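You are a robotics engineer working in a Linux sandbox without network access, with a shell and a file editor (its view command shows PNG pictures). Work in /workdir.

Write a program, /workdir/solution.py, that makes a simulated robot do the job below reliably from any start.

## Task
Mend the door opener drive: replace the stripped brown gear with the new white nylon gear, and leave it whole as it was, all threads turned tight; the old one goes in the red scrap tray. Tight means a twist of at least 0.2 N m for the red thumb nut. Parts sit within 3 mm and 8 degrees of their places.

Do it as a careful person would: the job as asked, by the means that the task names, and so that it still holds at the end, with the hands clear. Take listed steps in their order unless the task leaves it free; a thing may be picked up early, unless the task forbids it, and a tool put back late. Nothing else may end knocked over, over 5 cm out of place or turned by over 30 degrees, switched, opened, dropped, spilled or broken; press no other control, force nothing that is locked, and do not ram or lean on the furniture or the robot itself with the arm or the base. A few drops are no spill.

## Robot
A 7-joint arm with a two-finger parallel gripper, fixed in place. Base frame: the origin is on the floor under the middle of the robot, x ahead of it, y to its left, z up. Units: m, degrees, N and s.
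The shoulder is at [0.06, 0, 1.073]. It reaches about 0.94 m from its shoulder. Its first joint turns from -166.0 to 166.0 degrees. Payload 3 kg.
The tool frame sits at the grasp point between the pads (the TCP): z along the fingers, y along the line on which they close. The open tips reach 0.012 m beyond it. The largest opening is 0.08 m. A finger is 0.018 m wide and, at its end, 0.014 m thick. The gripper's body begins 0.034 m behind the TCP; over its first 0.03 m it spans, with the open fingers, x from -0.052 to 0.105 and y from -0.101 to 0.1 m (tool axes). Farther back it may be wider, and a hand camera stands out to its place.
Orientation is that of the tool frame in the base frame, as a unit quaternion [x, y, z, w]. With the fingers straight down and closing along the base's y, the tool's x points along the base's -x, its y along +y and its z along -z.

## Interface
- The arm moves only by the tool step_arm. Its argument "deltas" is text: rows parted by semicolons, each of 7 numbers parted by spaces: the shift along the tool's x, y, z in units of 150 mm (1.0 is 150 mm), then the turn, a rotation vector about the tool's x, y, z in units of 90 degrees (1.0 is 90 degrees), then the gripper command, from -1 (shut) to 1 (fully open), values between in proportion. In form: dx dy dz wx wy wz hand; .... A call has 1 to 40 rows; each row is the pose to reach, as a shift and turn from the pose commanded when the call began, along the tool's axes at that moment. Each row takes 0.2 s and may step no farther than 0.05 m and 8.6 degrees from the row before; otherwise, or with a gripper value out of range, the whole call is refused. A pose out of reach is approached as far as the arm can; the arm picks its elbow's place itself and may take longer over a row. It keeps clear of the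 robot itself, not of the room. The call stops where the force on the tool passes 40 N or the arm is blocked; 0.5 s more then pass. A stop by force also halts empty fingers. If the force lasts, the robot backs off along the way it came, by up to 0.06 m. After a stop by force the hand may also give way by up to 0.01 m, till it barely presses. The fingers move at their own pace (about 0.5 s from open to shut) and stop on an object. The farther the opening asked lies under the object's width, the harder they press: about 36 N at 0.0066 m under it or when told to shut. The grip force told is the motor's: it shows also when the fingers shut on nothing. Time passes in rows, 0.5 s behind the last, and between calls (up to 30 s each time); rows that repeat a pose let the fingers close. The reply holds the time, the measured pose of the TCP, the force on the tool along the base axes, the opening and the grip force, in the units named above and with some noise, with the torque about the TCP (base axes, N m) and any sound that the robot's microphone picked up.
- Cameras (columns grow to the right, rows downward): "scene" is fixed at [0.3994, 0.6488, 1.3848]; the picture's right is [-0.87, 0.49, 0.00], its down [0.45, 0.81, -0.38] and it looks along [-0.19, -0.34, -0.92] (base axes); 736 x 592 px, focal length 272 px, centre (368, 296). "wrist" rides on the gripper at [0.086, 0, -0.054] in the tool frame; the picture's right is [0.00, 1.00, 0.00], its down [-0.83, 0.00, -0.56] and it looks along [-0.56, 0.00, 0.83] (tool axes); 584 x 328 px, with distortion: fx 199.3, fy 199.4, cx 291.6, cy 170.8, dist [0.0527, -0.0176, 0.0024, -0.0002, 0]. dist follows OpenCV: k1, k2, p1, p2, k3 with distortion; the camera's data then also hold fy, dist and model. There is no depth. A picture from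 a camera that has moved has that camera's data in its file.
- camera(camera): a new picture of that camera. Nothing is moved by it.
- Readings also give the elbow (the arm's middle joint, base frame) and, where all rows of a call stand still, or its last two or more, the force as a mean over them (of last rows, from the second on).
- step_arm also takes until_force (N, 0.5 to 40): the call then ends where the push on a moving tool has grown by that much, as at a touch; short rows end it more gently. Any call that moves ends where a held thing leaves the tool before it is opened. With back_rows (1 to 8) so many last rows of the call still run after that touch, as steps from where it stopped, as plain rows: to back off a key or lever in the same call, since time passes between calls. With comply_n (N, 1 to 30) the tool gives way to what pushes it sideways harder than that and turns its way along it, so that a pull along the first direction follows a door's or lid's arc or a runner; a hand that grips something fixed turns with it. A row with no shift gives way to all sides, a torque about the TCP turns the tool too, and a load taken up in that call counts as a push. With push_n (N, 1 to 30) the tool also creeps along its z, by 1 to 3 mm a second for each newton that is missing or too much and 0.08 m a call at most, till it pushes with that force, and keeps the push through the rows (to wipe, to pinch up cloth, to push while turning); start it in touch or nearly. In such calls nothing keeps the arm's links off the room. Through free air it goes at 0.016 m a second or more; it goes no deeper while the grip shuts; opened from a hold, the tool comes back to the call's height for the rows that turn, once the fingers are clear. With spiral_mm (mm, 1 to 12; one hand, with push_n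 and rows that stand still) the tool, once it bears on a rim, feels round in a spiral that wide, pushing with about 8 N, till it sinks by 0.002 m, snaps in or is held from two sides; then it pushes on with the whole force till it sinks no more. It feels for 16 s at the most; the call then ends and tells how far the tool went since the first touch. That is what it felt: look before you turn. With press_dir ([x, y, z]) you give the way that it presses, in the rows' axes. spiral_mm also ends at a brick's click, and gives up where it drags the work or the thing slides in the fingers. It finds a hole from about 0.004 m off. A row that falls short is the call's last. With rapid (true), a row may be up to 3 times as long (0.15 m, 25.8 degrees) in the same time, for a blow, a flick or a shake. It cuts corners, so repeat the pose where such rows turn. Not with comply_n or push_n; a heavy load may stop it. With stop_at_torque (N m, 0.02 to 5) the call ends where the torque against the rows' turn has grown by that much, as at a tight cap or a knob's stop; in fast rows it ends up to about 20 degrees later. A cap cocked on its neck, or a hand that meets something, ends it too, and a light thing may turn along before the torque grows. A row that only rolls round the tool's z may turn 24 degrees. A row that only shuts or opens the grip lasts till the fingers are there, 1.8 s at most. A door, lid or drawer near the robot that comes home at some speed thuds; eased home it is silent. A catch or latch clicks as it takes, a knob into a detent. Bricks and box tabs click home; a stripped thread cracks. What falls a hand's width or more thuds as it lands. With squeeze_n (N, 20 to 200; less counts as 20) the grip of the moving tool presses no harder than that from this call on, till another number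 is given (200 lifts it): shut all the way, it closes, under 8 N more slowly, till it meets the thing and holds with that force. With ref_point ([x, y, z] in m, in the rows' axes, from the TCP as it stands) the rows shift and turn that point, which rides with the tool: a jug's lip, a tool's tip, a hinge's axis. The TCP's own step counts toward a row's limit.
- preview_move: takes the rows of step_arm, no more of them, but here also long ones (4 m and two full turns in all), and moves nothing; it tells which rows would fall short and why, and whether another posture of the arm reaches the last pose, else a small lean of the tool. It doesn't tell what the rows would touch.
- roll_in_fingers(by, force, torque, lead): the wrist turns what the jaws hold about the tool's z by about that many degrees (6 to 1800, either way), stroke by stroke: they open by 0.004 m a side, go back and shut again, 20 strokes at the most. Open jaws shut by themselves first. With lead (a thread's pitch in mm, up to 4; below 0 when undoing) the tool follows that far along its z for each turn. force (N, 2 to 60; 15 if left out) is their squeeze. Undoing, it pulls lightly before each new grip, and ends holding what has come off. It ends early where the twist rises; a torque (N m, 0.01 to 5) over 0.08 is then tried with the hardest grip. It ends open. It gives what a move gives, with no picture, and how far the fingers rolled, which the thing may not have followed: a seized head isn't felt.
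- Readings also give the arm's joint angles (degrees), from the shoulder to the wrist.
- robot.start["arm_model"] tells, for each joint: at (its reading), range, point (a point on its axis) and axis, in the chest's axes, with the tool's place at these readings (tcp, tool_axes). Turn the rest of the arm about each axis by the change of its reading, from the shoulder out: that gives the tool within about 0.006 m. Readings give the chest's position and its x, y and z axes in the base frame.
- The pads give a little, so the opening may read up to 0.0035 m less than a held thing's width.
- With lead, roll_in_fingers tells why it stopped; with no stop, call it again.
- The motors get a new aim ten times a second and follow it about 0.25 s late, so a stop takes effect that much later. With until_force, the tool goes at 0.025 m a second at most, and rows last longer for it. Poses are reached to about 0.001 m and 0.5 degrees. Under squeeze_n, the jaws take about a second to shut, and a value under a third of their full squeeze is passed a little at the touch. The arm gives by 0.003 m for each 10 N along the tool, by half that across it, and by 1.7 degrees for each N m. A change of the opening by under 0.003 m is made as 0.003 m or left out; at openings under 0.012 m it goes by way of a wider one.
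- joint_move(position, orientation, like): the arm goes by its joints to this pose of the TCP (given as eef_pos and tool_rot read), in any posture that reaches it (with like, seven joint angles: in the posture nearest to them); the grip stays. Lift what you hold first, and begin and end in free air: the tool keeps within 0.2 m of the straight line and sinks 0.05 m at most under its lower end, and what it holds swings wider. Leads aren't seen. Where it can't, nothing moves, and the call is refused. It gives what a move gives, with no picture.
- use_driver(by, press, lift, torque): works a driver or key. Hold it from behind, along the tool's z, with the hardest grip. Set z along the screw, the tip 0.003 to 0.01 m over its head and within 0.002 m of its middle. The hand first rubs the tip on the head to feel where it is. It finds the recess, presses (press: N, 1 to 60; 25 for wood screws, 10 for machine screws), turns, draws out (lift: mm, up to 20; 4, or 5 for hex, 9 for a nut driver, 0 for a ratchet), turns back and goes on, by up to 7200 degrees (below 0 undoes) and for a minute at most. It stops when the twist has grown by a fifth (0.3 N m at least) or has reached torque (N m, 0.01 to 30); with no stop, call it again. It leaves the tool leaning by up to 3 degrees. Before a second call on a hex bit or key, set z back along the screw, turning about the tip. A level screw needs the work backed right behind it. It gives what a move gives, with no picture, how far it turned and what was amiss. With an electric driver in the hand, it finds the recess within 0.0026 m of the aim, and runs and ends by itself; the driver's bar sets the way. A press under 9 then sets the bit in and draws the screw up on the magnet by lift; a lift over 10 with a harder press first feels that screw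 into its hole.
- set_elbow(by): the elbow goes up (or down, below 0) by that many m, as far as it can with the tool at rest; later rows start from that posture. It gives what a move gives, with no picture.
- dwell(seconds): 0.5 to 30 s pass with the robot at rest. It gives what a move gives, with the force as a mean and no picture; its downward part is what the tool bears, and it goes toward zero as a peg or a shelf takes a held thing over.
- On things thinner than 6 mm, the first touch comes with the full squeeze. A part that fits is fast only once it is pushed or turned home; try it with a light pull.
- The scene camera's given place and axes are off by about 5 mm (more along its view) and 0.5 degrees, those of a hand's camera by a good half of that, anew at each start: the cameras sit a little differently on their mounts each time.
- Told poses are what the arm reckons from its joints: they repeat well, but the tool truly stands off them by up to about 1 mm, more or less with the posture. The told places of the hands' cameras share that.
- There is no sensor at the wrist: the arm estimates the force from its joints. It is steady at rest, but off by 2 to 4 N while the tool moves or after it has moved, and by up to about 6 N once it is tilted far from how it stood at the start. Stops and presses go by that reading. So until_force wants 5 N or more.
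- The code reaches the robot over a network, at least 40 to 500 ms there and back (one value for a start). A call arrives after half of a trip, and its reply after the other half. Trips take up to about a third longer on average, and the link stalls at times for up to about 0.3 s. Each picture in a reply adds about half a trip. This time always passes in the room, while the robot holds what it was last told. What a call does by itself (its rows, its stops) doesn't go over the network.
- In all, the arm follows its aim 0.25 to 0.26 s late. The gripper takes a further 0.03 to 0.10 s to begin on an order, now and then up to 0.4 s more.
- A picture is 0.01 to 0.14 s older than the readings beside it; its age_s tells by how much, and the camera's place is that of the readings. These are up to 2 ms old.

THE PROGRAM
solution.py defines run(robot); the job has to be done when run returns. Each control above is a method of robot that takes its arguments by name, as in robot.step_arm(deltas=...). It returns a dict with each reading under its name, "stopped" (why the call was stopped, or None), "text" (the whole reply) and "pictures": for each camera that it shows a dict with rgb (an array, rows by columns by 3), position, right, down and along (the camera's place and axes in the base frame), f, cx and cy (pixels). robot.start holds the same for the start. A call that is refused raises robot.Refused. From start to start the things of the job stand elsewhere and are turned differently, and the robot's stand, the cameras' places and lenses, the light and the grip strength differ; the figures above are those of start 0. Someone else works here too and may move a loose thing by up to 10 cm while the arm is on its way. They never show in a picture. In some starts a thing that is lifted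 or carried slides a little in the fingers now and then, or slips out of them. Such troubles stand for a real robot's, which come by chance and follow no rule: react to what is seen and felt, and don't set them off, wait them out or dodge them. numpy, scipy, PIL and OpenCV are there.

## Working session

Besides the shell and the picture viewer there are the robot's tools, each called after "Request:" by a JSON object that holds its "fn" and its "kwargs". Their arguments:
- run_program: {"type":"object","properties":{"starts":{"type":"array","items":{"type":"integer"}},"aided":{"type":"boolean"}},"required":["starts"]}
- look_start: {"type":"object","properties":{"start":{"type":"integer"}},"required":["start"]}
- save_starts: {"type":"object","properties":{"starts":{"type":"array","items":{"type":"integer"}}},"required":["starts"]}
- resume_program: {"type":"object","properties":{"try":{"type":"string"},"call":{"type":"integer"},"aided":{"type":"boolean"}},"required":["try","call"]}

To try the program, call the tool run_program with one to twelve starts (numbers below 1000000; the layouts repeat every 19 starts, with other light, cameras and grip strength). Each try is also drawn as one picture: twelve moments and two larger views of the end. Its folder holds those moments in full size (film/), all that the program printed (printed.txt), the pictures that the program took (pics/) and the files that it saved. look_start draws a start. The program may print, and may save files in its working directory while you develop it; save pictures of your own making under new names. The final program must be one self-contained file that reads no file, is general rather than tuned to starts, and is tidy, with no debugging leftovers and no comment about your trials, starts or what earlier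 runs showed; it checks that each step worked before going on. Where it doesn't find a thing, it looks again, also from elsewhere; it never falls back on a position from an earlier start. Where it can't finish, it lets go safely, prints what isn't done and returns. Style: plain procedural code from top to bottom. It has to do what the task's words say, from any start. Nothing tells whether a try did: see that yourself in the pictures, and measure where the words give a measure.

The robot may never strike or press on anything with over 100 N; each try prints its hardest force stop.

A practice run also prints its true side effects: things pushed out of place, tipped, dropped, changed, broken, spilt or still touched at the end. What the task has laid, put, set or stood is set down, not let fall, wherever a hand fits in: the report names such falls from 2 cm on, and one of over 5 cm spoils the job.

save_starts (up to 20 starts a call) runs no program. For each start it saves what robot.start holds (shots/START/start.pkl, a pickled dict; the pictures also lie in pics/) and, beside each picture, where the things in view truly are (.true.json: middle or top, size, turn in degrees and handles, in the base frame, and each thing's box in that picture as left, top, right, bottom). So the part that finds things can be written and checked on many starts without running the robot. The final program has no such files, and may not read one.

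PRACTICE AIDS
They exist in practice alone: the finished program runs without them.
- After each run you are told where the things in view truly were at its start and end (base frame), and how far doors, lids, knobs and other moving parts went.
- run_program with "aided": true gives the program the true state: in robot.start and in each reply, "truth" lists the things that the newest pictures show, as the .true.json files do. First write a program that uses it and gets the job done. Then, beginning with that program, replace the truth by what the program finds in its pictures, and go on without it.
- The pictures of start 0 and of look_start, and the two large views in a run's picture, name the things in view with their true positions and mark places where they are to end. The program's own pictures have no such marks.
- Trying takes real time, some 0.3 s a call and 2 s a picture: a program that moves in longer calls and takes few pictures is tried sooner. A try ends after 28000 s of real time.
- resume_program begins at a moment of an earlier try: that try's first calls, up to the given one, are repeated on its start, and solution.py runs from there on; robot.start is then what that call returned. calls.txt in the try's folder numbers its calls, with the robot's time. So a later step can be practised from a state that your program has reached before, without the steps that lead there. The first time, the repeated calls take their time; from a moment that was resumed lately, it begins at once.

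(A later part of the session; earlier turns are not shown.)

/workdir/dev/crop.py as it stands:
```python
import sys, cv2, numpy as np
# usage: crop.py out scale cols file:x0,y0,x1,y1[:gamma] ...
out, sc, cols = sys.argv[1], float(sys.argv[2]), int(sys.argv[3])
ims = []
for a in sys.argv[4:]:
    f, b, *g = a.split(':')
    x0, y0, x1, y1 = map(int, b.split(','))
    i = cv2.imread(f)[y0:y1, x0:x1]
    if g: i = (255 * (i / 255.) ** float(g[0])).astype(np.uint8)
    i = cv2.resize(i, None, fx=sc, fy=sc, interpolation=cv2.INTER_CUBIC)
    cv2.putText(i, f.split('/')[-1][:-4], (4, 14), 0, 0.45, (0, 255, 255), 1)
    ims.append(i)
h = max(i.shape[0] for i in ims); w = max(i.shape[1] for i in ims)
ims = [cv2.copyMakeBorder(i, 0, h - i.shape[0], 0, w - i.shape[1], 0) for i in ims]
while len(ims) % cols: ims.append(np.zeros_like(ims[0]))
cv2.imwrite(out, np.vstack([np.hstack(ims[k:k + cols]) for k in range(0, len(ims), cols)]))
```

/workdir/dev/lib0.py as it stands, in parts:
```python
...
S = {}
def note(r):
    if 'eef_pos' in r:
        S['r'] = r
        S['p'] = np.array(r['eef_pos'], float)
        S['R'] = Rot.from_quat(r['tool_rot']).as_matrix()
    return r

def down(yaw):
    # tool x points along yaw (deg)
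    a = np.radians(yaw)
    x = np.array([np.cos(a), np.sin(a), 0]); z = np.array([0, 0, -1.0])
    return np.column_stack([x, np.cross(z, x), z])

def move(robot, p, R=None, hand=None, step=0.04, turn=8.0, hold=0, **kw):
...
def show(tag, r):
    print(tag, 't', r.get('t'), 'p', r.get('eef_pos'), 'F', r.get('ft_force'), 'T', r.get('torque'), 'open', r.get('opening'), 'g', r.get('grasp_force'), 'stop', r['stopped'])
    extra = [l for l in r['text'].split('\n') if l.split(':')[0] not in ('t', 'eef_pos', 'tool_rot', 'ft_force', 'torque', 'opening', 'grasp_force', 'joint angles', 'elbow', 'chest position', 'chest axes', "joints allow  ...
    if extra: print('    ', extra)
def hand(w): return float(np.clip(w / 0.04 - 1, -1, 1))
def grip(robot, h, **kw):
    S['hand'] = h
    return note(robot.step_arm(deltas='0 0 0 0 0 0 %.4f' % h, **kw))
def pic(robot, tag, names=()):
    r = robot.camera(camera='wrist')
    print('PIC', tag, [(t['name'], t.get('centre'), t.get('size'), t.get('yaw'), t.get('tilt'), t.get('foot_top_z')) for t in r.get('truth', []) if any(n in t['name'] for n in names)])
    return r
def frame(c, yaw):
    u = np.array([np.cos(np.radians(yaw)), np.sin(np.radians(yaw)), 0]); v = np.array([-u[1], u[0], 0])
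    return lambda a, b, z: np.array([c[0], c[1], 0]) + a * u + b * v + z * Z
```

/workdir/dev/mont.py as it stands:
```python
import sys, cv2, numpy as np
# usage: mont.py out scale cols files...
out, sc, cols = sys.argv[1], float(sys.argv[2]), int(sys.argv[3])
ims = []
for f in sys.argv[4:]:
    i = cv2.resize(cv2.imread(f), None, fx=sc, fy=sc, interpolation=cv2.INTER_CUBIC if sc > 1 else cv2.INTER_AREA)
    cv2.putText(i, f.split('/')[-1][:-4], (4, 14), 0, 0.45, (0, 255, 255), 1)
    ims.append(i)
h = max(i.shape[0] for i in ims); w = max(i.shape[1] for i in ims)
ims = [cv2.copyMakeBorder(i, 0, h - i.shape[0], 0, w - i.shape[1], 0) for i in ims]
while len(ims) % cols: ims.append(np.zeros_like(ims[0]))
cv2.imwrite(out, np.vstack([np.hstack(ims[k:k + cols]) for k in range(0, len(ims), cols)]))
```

```bash
cd /workdir; cat runs/006_start0/printed.txt | cut -c1-260 | sed -n 1,24p; tail -12 runs/006_start0/calls.txt | tr '\n' ';'; python3 dev/mont.py pics/a.png 1 3 $(ls runs/006_start0/pics/*wrist.png | tail -n 14)
```

```text
yaw now 70.62272140051923
[39.8, 46.1, 9.5, 70.5, -7.6, 63.8, -0.4]
PIC stud [('red thumb nut', [0.445, 0.656, 0.873], [0.028, 0.028, 0.018], -40.0, 0, [0.864, 0.882]), ('red thumb nut', [0.582, 0.542, 0.925], [0.028, 0.028, 0.018], 142.0, 0, [0.916, 0.934])]
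set t 246.4 p [0.5474, 0.3887, 0.7554] F [0.3, -0.2, -0.1] T [0.07, -0.1, 0.01] open 0.0269 g 35.4 stop stopped in row 13: the force on the tool changed by as much as was asked; the commanded pose now lies on the row's line, as far along as the tool got
     ["stopped in row 13: the force on the tool changed by as much as was asked; the commanded pose now lies on the row's line, as far along as the tool got"]
PIC set [('red thumb nut', [0.445, 0.656, 0.873], [0.028, 0.028, 0.018], -40.0, 0, [0.864, 0.882]), ('red thumb nut', [0.547, 0.387, 0.749], [0.028, 0.028, 0.018], 143.0, 0, [0.74, 0.758])]
PIC open [('red thumb nut', [0.445, 0.656, 0.873], [0.028, 0.028, 0.018], -40.0, 0, [0.864, 0.882]), ('red thumb nut', [0.547, 0.387, 0.749], [0.028, 0.028, 0.018], 143.0, 0, [0.74, 0.758])]
down t 256.5 p [0.446, 0.6559, 0.8796] F [-0.1, 1.5, 0.5] T [-0.23, 0.07, 0.01] open 0.0449 g 0.0 stop None
     ['mean force: [-0.17, 1.62, 0.44]']
roll t 328.9 p [0.4442, 0.6566, 0.8838] F [-0.5, 1.9, -0.7] T [-0.19, -0.16, -0.08] open 0.042 g 0.1 stop None
     ['mean force: [-0.26, 1.93, -0.74]', 'fingers rolled: -941.0', 'strokes: 7']
[34.3, 59.1, 41.5, 67.3, -39.0, 66.4, -194.8]
roll t 402.0 p [0.4444, 0.6577, 0.8861] F [-0.6, 2.2, 0.8] T [-0.1, 0.0, -0.12] open 0.0418 g 0.1 stop None
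     ['mean force: [-0.62, 2.12, 0.72]', 'fingers rolled: -900.0', 'strokes: 6']
[33.9, 58.8, 41.6, 67.7, -38.2, 65.7, -195.7]
roll t 432.7 p [0.4445, 0.6564, 0.8928] F [0.2, 1.9, -0.7] T [-0.22, -0.02, -0.11] open 0.0269 g 28.0 stop it has come off its thread and is still held
     ['fingers rolled: -350.0', 'strokes: 3', 'stopped: it has come off its thread and is still held']
[34.2, 57.7, 40.8, 68.0, -36.7, 65.7, -186.0]
up t 434.4 p [0.4445, 0.6564, 0.9128] F [1.3, 1.5, -1.0] T [-0.27, 0.01, -0.02] open 0.0269 g 35.7 stop None
PIC up [('red thumb nut', [0.446, 0.655, 0.906], [0.028, 0.028, 0.018], -9.0, 1, [0.897, 0.915]), ('red thumb nut', [0.547, 0.387, 0.749], [0.028, 0.028, 0.018], 143.0, 0, [0.74, 0.758])]
yaw now 81.23840965455953
[54.0, 48.1, 9.0, 66.6, -7.8, 65.8, 13.1]
set t 450.6 p [0.4552, 0.4655, 0.7558] F [-0.1, 0.2, -0.1] T [-0.07, -0.12, -0.12] open 0.0269 g 35.2 stop stopped in row 13: the force on the tool changed by as much as was asked; the commanded pose now lies on the row's line, as far along as the tool got
     ["stopped in row 13: the force on the tool changed by as much as was asked; the commanded pose now lies on the row's line, as far along as the tool got"]
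76 466.7 s step_arm;77 467.1 s camera;78 468.8 s step_arm;79 469.1 s camera;80 470.9 s step_arm;81 471.4 s camera;82 473.3 s step_arm;83 473.7 s camera;84 475.4 s step_arm;85 475.9 s camera;86 478.2 s step_arm;87 478.6 s camera;
```

View /workdir/pics/a.png

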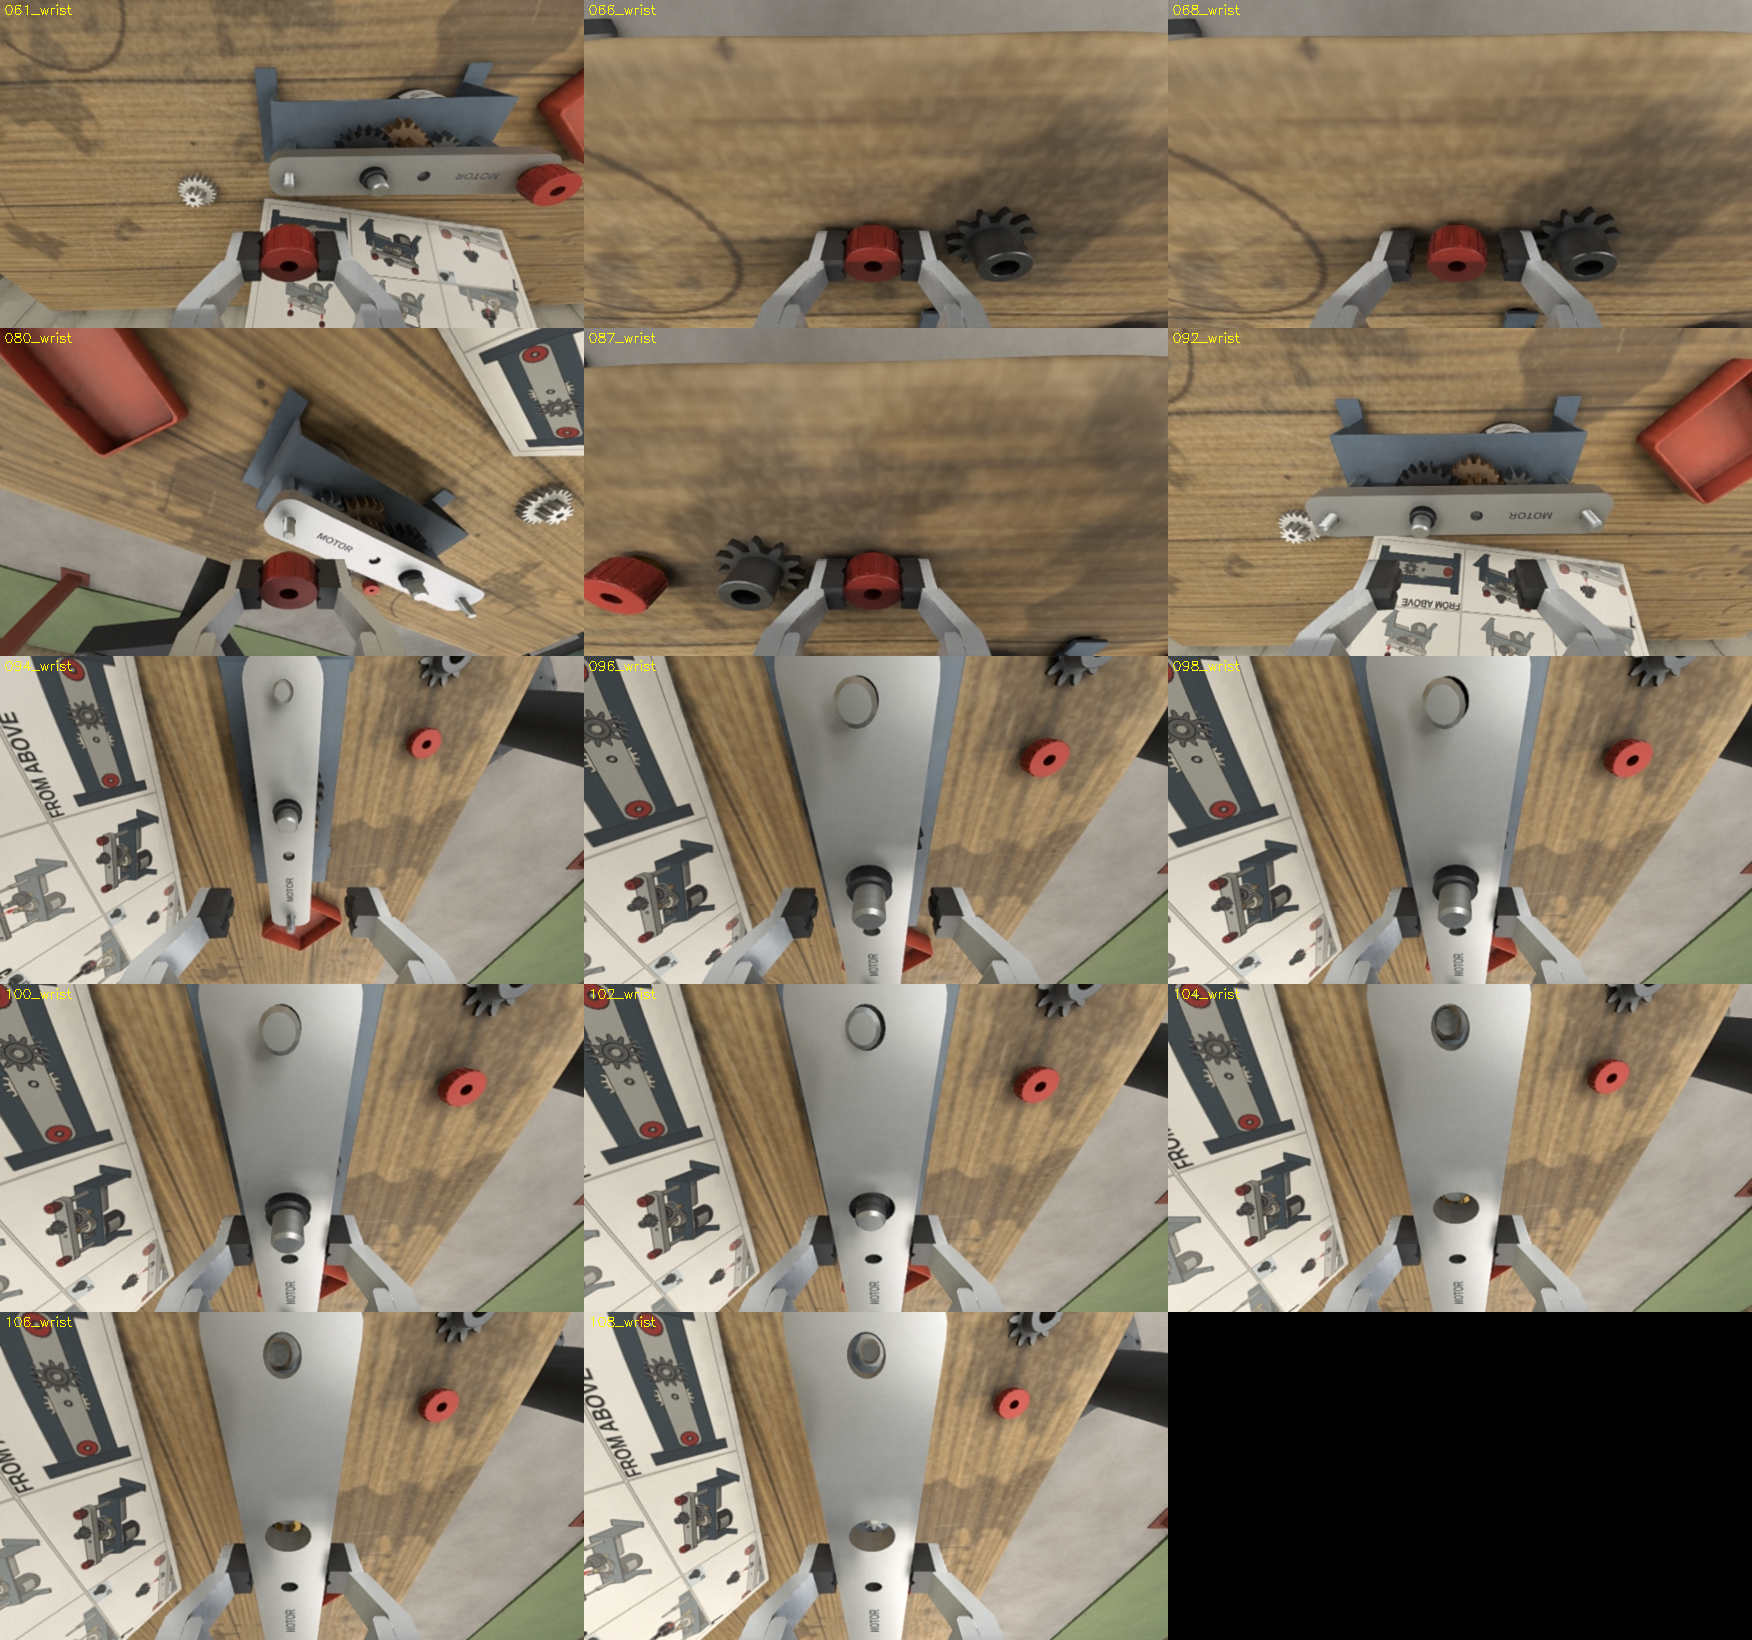

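```bash
cd /workdir
cat dev/lib0.py > solution.py; cat >> solution.py <<'EOF'
def run(robot):
    note(robot.start); S['hand'] = -1
    if 'p' not in S: note(robot.dwell(seconds=0.5))
    yaw = -39.8
    P = frame([0.5137, 0.599], yaw)
    R = down(yaw - 90); R2 = down(yaw)
    move(robot, P(0, 0, 0.93), R2)
    move(robot, P(-0.16, -0.19, 0.93), R2)
    move(robot, P(-0.16, -0.19, 0.77), R2)
    show('set', move(robot, P(-0.16, -0.19, 0.745), R2, until_force=6, step=0.002)); pic(robot, 'set', ['bridge'])
    grip(robot, hand(0.05)); pic(robot, 'open', ['bridge'])
    move(robot, P(-0.16, -0.19, 0.84), R2); pic(robot, 'up', ['bridge'])
    move(robot, P(-0.16, -0.19, 0.93), R2); pic(robot, 'up', ['bridge'])
    move(robot, P(0, 0, 0.92), R2); pic(robot, 'inside', [''])
    move(robot, P(-0.06, 0, 0.90), R2); pic(robot, 'inside', ['spacer'])
    move(robot, P(0, 0, 0.92), R); pic(robot, 'inside', ['spacer'])
    move(robot, P(0, 0.04, 0.895), R); pic(robot, 'inside', ['spacer'])
    move(robot, P(0, 0.0, 0.92), R)
    move(robot, P(0.0265, 0, 0.92), R2, hand=hand(0.04)); pic(robot, 'inside', ['spacer'])
    show('down', move(robot, P(0.0265, 0, 0.866), R2, until_force=8, hold=2)); pic(robot, 'at out', ['output'])
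    show('grip', grip(robot, -1)); pic(robot, 'gripped', ['output'])
    for dz in (0.01, 0.02, 0.04):
        show('up', move(robot, P(0.0265, 0, 0.866 + dz), R2, until_force=15, hold=2)); pic(robot, 'lift', ['brown', 'output', 'spacer'])
    move(robot, P(0.0265, 0, 0.96), R2)
    move(robot, P(0.25, -0.14, 0.96), R); pic(robot, 'carry', ['output'])
    move(robot, P(0.25, -0.14, 0.80), R)
    show('set', move(robot, P(0.25, -0.14, 0.77), R, until_force=6, step=0.002)); pic(robot, 'set', ['output'])
    grip(robot, hand(0.04)); pic(robot, 'open', ['output'])
    move(robot, P(0.25, -0.14, 0.84), R); pic(robot, 'up', ['output'])
    move(robot, P(0.25, -0.14, 0.93), R); pic(robot, 'up', ['output'])
    move(robot, P(-0.0115, 0, 0.92), R); pic(robot, 'inside', ['spacer'])
    move(robot, P(-0.0115, 0, 0.89), R2); pic(robot, 'inside', ['spacer'])
EOF
```

```text
(no output)
```

Request:
{"fn": "resume_program", "kwargs": {"try": "runs/006_start0", "call": 86, "aided": true}}

```text
start 0: the program ran to its end; ended at 548 s after 48 calls; force stops 0; side effects: none; picture: runs/007_start0/film.png
truly, at the start (base frame, m): white nylon gear middle [0.76, 0.534, 0.754], turned -2.0 degrees; output gear middle [0.534, 0.582, 0.854], turned -40.0 degrees; gear bridge middle [0.514, 0.599, 0.858], turned -40.0 degrees; red thumb nut middle [0.445, 0.656, 0.873], turned -40.0 degrees; red thumb nut middle [0.582, 0.542, 0.873], turned -40.0 degrees; drive sprocket middle [0.534, 0.582, 0.879], turned -40.0 degrees; stripped brown gear middle [0.505, 0.606, 0.826], turned -40.0 degrees; scrap tray top [0.287, 0.767, 0.744], turned -76.0 degrees
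truly, at the end (base frame, m): gear bridge middle [0.269, 0.555, 0.746], turned -40.0 degrees; thrust collar middle [0.505, 0.606, 0.846], turned -40.0 degrees; red thumb nut middle [0.456, 0.465, 0.749], turned 140.0 degrees; drive sprocket middle [0.509, 0.421, 0.749], turned -40.0 degrees; stripped brown gear middle [0.505, 0.606, 0.826], turned -40.0 degrees; scrap tray top [0.287, 0.767, 0.744], turned -76.0 degrees; motor pinion middle [0.475, 0.631, 0.819], turned to 0.0 degrees (shut 0.0, open 360.0); door opener drive middle [0.514, 0.599, 0.809], turned -40.0 degrees; leaflet middle [0.636, 0.836, 0.873], turned -50.0 degrees; red scrap tray middle [0.287, 0.767, 0.755], turned -76.0 degrees
truly, parts that move: motor pinion turns from 0 (shut) to 360 (open) degrees: 0 at the start, 0 to 0 on the way, 0 at the end
IC inside []
PIC inside []
PIC inside []
down t 513.7 p [0.5341, 0.5824, 0.8659] F [1.7, 0.1, 1.0] T [-0.11, 0.04, 0.0] open 0.0399 g 0.1 stop None
     ['mean force: [1.74, 0.27, 0.98]']
PIC at out [('output gear', [0.534, 0.582, 0.854], [0.054, 0.054, 0.054], -39.0, 0, [0.827, 0.881])]
grip t 515.6 p [0.5342, 0.5824, 0.8659] F [2.1, 0.2, 1.2] T [-0.1, 0.07, 0.0] open 0.0173 g 36.4 stop None
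     ['mean force: [1.96, 0.22, 1.19]']
PIC gripped [('output gear', [0.534, 0.582, 0.854], [0.054, 0.054, 0.054], -39.0, 0, [0.827, 0.881])]
up t 518.1 p [0.5344, 0.5821, 0.8757] F [3.4, 3.9, -2.0] T [-0.03, 0.1, -0.07] open 0.0173 g 36.0 stop None
     ['mean force: [3.54, 3.87, -1.94]']
PIC lift [('output gear', [0.534, 0.582, 0.864], [0.054, 0.054, 0.054], -39.0, 0, [0.837, 0.891]), ('stripped brown gear', [0.505, 0.606, 0.826], [0.054, 0.054, 0.028], -40.0, 0, [0.812, 0.84])]
up t 520.5 p [0.534, 0.5823, 0.8862] F [4.0, 4.8, -1.4] T [-0.13, 0.12, -0.14] open 0.0173 g 35.7 stop None
     ['mean force: [4.27, 4.55, -1.56]']
PIC lift [('output gear', [0.533, 0.582, 0.874], [0.054, 0.054, 0.054], -39.0, 1, [0.847, 0.902]), ('stripped brown gear', [0.505, 0.606, 0.826], [0.054, 0.054, 0.028], -40.0, 0, [0.812, 0.84])]
up t 523.2 p [0.5334, 0.5815, 0.9063] F [0.7, 0.2, -0.5] T [0.01, 0.14, 0.08] open 0.0173 g 36.0 stop None
     ['mean force: [0.74, 0.17, -0.54]']
PIC lift [('output gear', [0.533, 0.581, 0.894], [0.054, 0.054, 0.054], -39.0, 0, [0.867, 0.922]), ('stripped brown gear', [0.505, 0.606, 0.826], [0.054, 0.054, 0.028], -40.0, 0, [0.812, 0.84])]
PIC carry [('output gear', [0.618, 0.332, 0.947], [0.054, 0.054, 0.054], -129.0, 0, [0.92, 0.974])]
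set t 534.5 p [0.6163, 0.332, 0.7793] F [0.1, 3.1, 1.1] T [-0.33, 0.03, -0.04] open 0.0173 g 36.1 stop stopped in row 14: the force on the tool changed by as much as was asked; the commanded pose now lies on the row's line, as far along as the tool got
     ["stopped in row 14: the force on the tool changed by as much as was asked; the commanded pose now lies on the row's line, as far along as the tool got"]
PIC set [('output gear', [0.617, 0.332, 0.767], [0.054, 0.054, 0.054], -129.0, 0, [0.74, 0.794])]
PIC open [('output gear', [0.617, 0.332, 0.767], [0.054, 0.054, 0.054], -129.0, 0, [0.74, 0.794])]
PIC up [('output gear', [0.617, 0.332, 0.767], [0.054, 0.054, 0.054], -129.0, 0, [0.74, 0.794])]
PIC up [('output gear', [0.617, 0.332, 0.767], [0.054, 0.054, 0.054], -129.0, 0, [0.74, 0.794])]
PIC inside []
PIC inside []
```

```bash
cd /workdir; d=$(ls -d runs/* | tail -1); cat $d/printed.txt | grep -v "^     " | cut -c1-900; tail -3 $d/calls.txt | tr '\n' ';'; python3 dev/mont.py pics/a.png 1 3 $(ls $d/pics/*wrist.png | tail -n 21)
```

```text
set t 487.1 p [0.2692, 0.5557, 0.7534] F [-1.4, -1.2, 2.3] T [0.07, -0.06, 0.02] open 0.0359 g 36.0 stop stopped in row 11: the force on the tool changed by as much as was asked; the commanded pose now lies on the row's line, as far along as the tool got
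PIC set [('gear bridge', [0.269, 0.556, 0.747], [0.208, 0.036, 0.012], -40.0, 1, [0.74, 0.753])]
PIC open [('gear bridge', [0.269, 0.555, 0.746], [0.208, 0.036, 0.012], -40.0, 0, [0.74, 0.752])]
PIC up [('gear bridge', [0.269, 0.555, 0.746], [0.208, 0.036, 0.012], -40.0, 0, [0.74, 0.752])]
PIC up [('gear bridge', [0.269, 0.555, 0.746], [0.208, 0.036, 0.012], -40.0, 0, [0.74, 0.752])]
PIC inside [('white nylon gear', [0.76, 0.534, 0.754], [0.054, 0.054, 0.028], -2.0, 0, [0.74, 0.768]), ('output gear', [0.534, 0.582, 0.854], [0.054, 0.054, 0.054], -39.0, 0, [0.827, 0.881]), ('gear bridge', [0.269, 0.555, 0.746], [0.208, 0.036, 0.012], -40.0, 0, [0.74, 0.752]), ('thrust collar', [0.505, 0.606, 0.846], [0.018, 0.018, 0.011], -40.0, 0, [0.84, 0.851]), ('red thumb nut', [0.456, 0.465, 0.749], [0.028, 0.028, 0.018], 140.0, 0, [0.74, 0.758]), ('drive sprocket', [0.509, 0.421, 0.749], [0.043, 0.043, 0.018], -40.0, 0, [0.74, 0.758]), ('stripped brown gear', [0.505, 0.606, 0.826], [0.054, 0.054, 0.028], -40.0, 0, [0.812, 0.84]), ('scrap tray', None, [0.124, 0.094], -76.0, None, None), ('motor pinion', [0.475, 0.631, 0.819], None, None, None, None), ('door opener drive', [0.514, 0.599, 0.809], [0.252, 0.12, 0.138], -40.0, 0, [0.74, 0.878]), ('leaflet', [0.636, 0.836, 0.873], [0.
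PIC inside []
PIC inside []
PIC inside []
PIC inside []
down t 513.7 p [0.5341, 0.5824, 0.8659] F [1.7, 0.1, 1.0] T [-0.11, 0.04, 0.0] open 0.0399 g 0.1 stop None
PIC at out [('output gear', [0.534, 0.582, 0.854], [0.054, 0.054, 0.054], -39.0, 0, [0.827, 0.881])]
grip t 515.6 p [0.5342, 0.5824, 0.8659] F [2.1, 0.2, 1.2] T [-0.1, 0.07, 0.0] open 0.0173 g 36.4 stop None
PIC gripped [('output gear', [0.534, 0.582, 0.854], [0.054, 0.054, 0.054], -39.0, 0, [0.827, 0.881])]
up t 518.1 p [0.5344, 0.5821, 0.8757] F [3.4, 3.9, -2.0] T [-0.03, 0.1, -0.07] open 0.0173 g 36.0 stop None
PIC lift [('output gear', [0.534, 0.582, 0.864], [0.054, 0.054, 0.054], -39.0, 0, [0.837, 0.891]), ('stripped brown gear', [0.505, 0.606, 0.826], [0.054, 0.054, 0.028], -40.0, 0, [0.812, 0.84])]
up t 520.5 p [0.534, 0.5823, 0.8862] F [4.0, 4.8, -1.4] T [-0.13, 0.12, -0.14] open 0.0173 g 35.7 stop None
PIC lift [('output gear', [0.533, 0.582, 0.874], [0.054, 0.054, 0.054], -39.0, 1, [0.847, 0.902]), ('stripped brown gear', [0.505, 0.606, 0.826], [0.054, 0.054, 0.028], -40.0, 0, [0.812, 0.84])]
up t 523.2 p [0.5334, 0.5815, 0.9063] F [0.7, 0.2, -0.5] T [0.01, 0.14, 0.08] open 0.0173 g 36.0 stop None
PIC lift [('output gear', [0.533, 0.581, 0.894], [0.054, 0.054, 0.054], -39.0, 0, [0.867, 0.922]), ('stripped brown gear', [0.505, 0.606, 0.826], [0.054, 0.054, 0.028], -40.0, 0, [0.812, 0.84])]
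PIC carry [('output gear', [0.618, 0.332, 0.947], [0.054, 0.054, 0.054], -129.0, 0, [0.92, 0.974])]
set t 534.5 p [0.6163, 0.332, 0.7793] F [0.1, 3.1, 1.1] T [-0.33, 0.03, -0.04] open 0.0173 g 36.1 stop stopped in row 14: the force on the tool changed by as much as was asked; the commanded pose now lies on the row's line, as far along as the tool got
PIC set [('output gear', [0.617, 0.332, 0.767], [0.054, 0.054, 0.054], -129.0, 0, [0.74, 0.794])]
PIC open [('output gear', [0.617, 0.332, 0.767], [0.054, 0.054, 0.054], -129.0, 0, [0.74, 0.794])]
PIC up [('output gear', [0.617, 0.332, 0.767], [0.054, 0.054, 0.054], -129.0, 0, [0.74, 0.794])]
PIC up [('output gear', [0.617, 0.332, 0.767], [0.054, 0.054, 0.054], -129.0, 0, [0.74, 0.794])]
PIC inside []
PIC inside []
132 543.8 s camera;133 547.3 s step_arm;134 547.7 s camera;
```

View /workdir/pics/a.png

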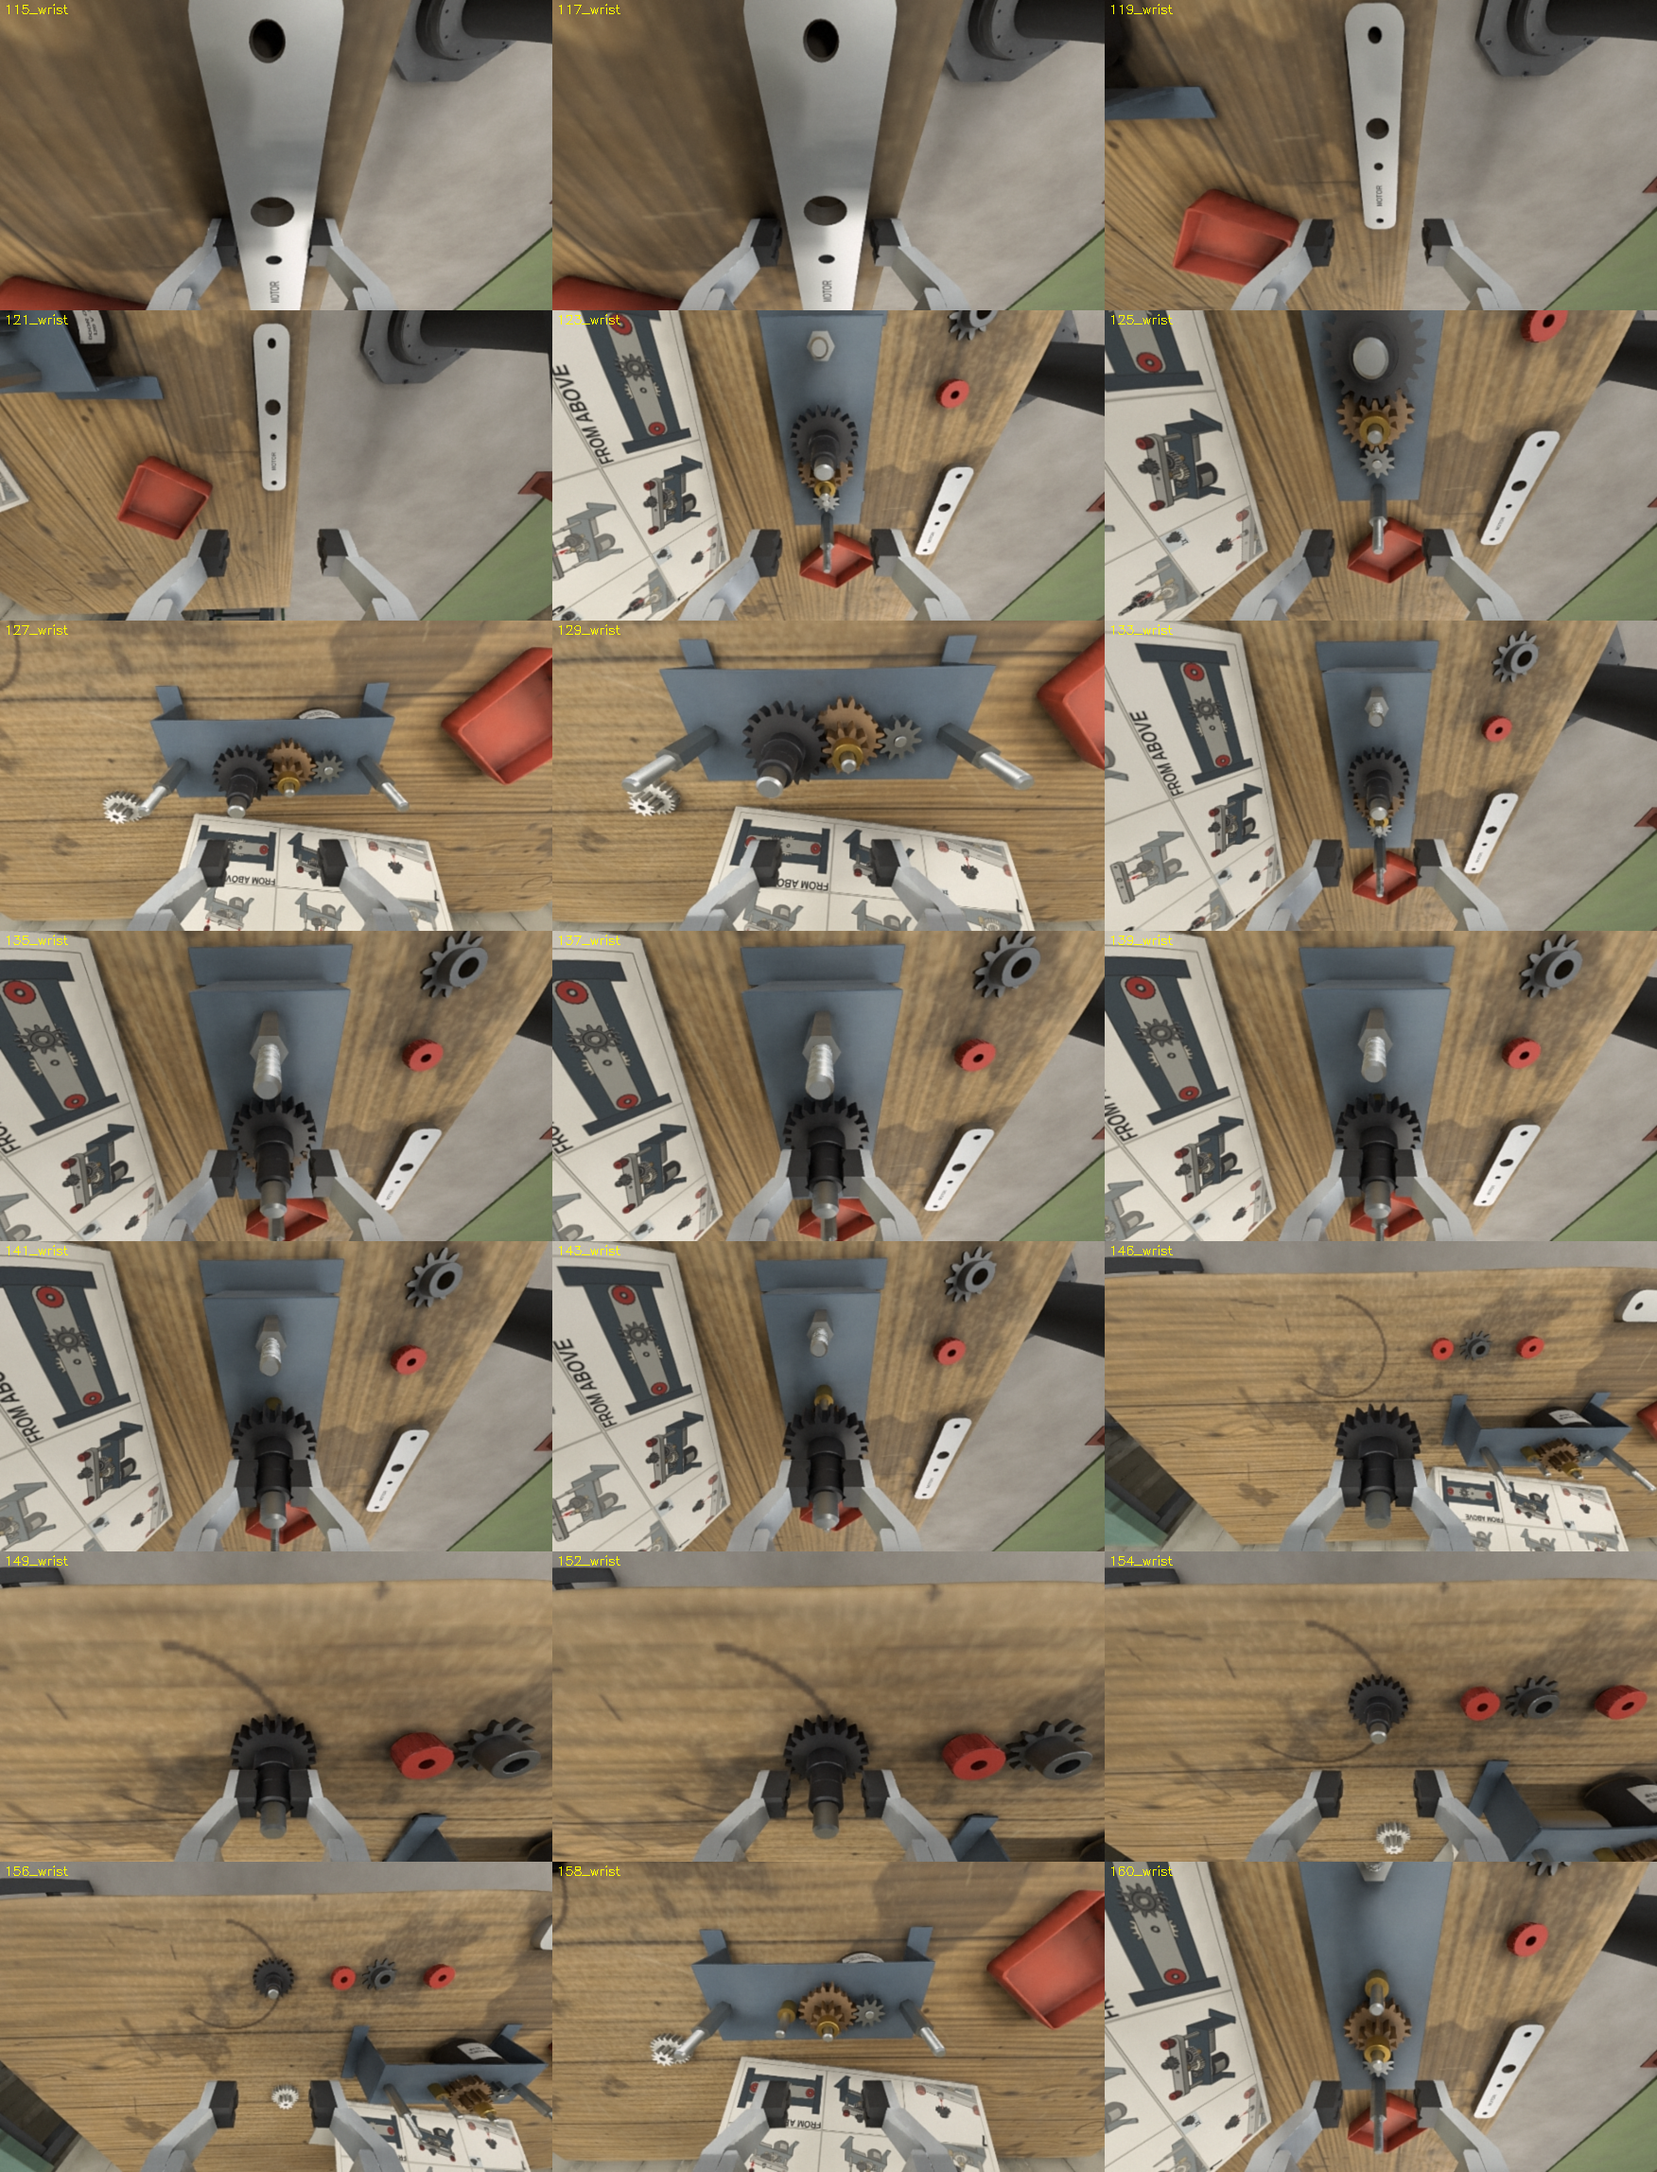

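```bash
cd /workdir; d=runs/007_start0/pics; python3 dev/crop.py pics/b.png 6 2 $d/129_wrist.png:190,65,340,195:0.6 $d/129_wrist.png:265,65,415,195:0.7 $d/158_wrist.png:215,100,365,210:0.7 $d/125_wrist.png:215,0,365,190:0.7
```

```text
(no output)
```

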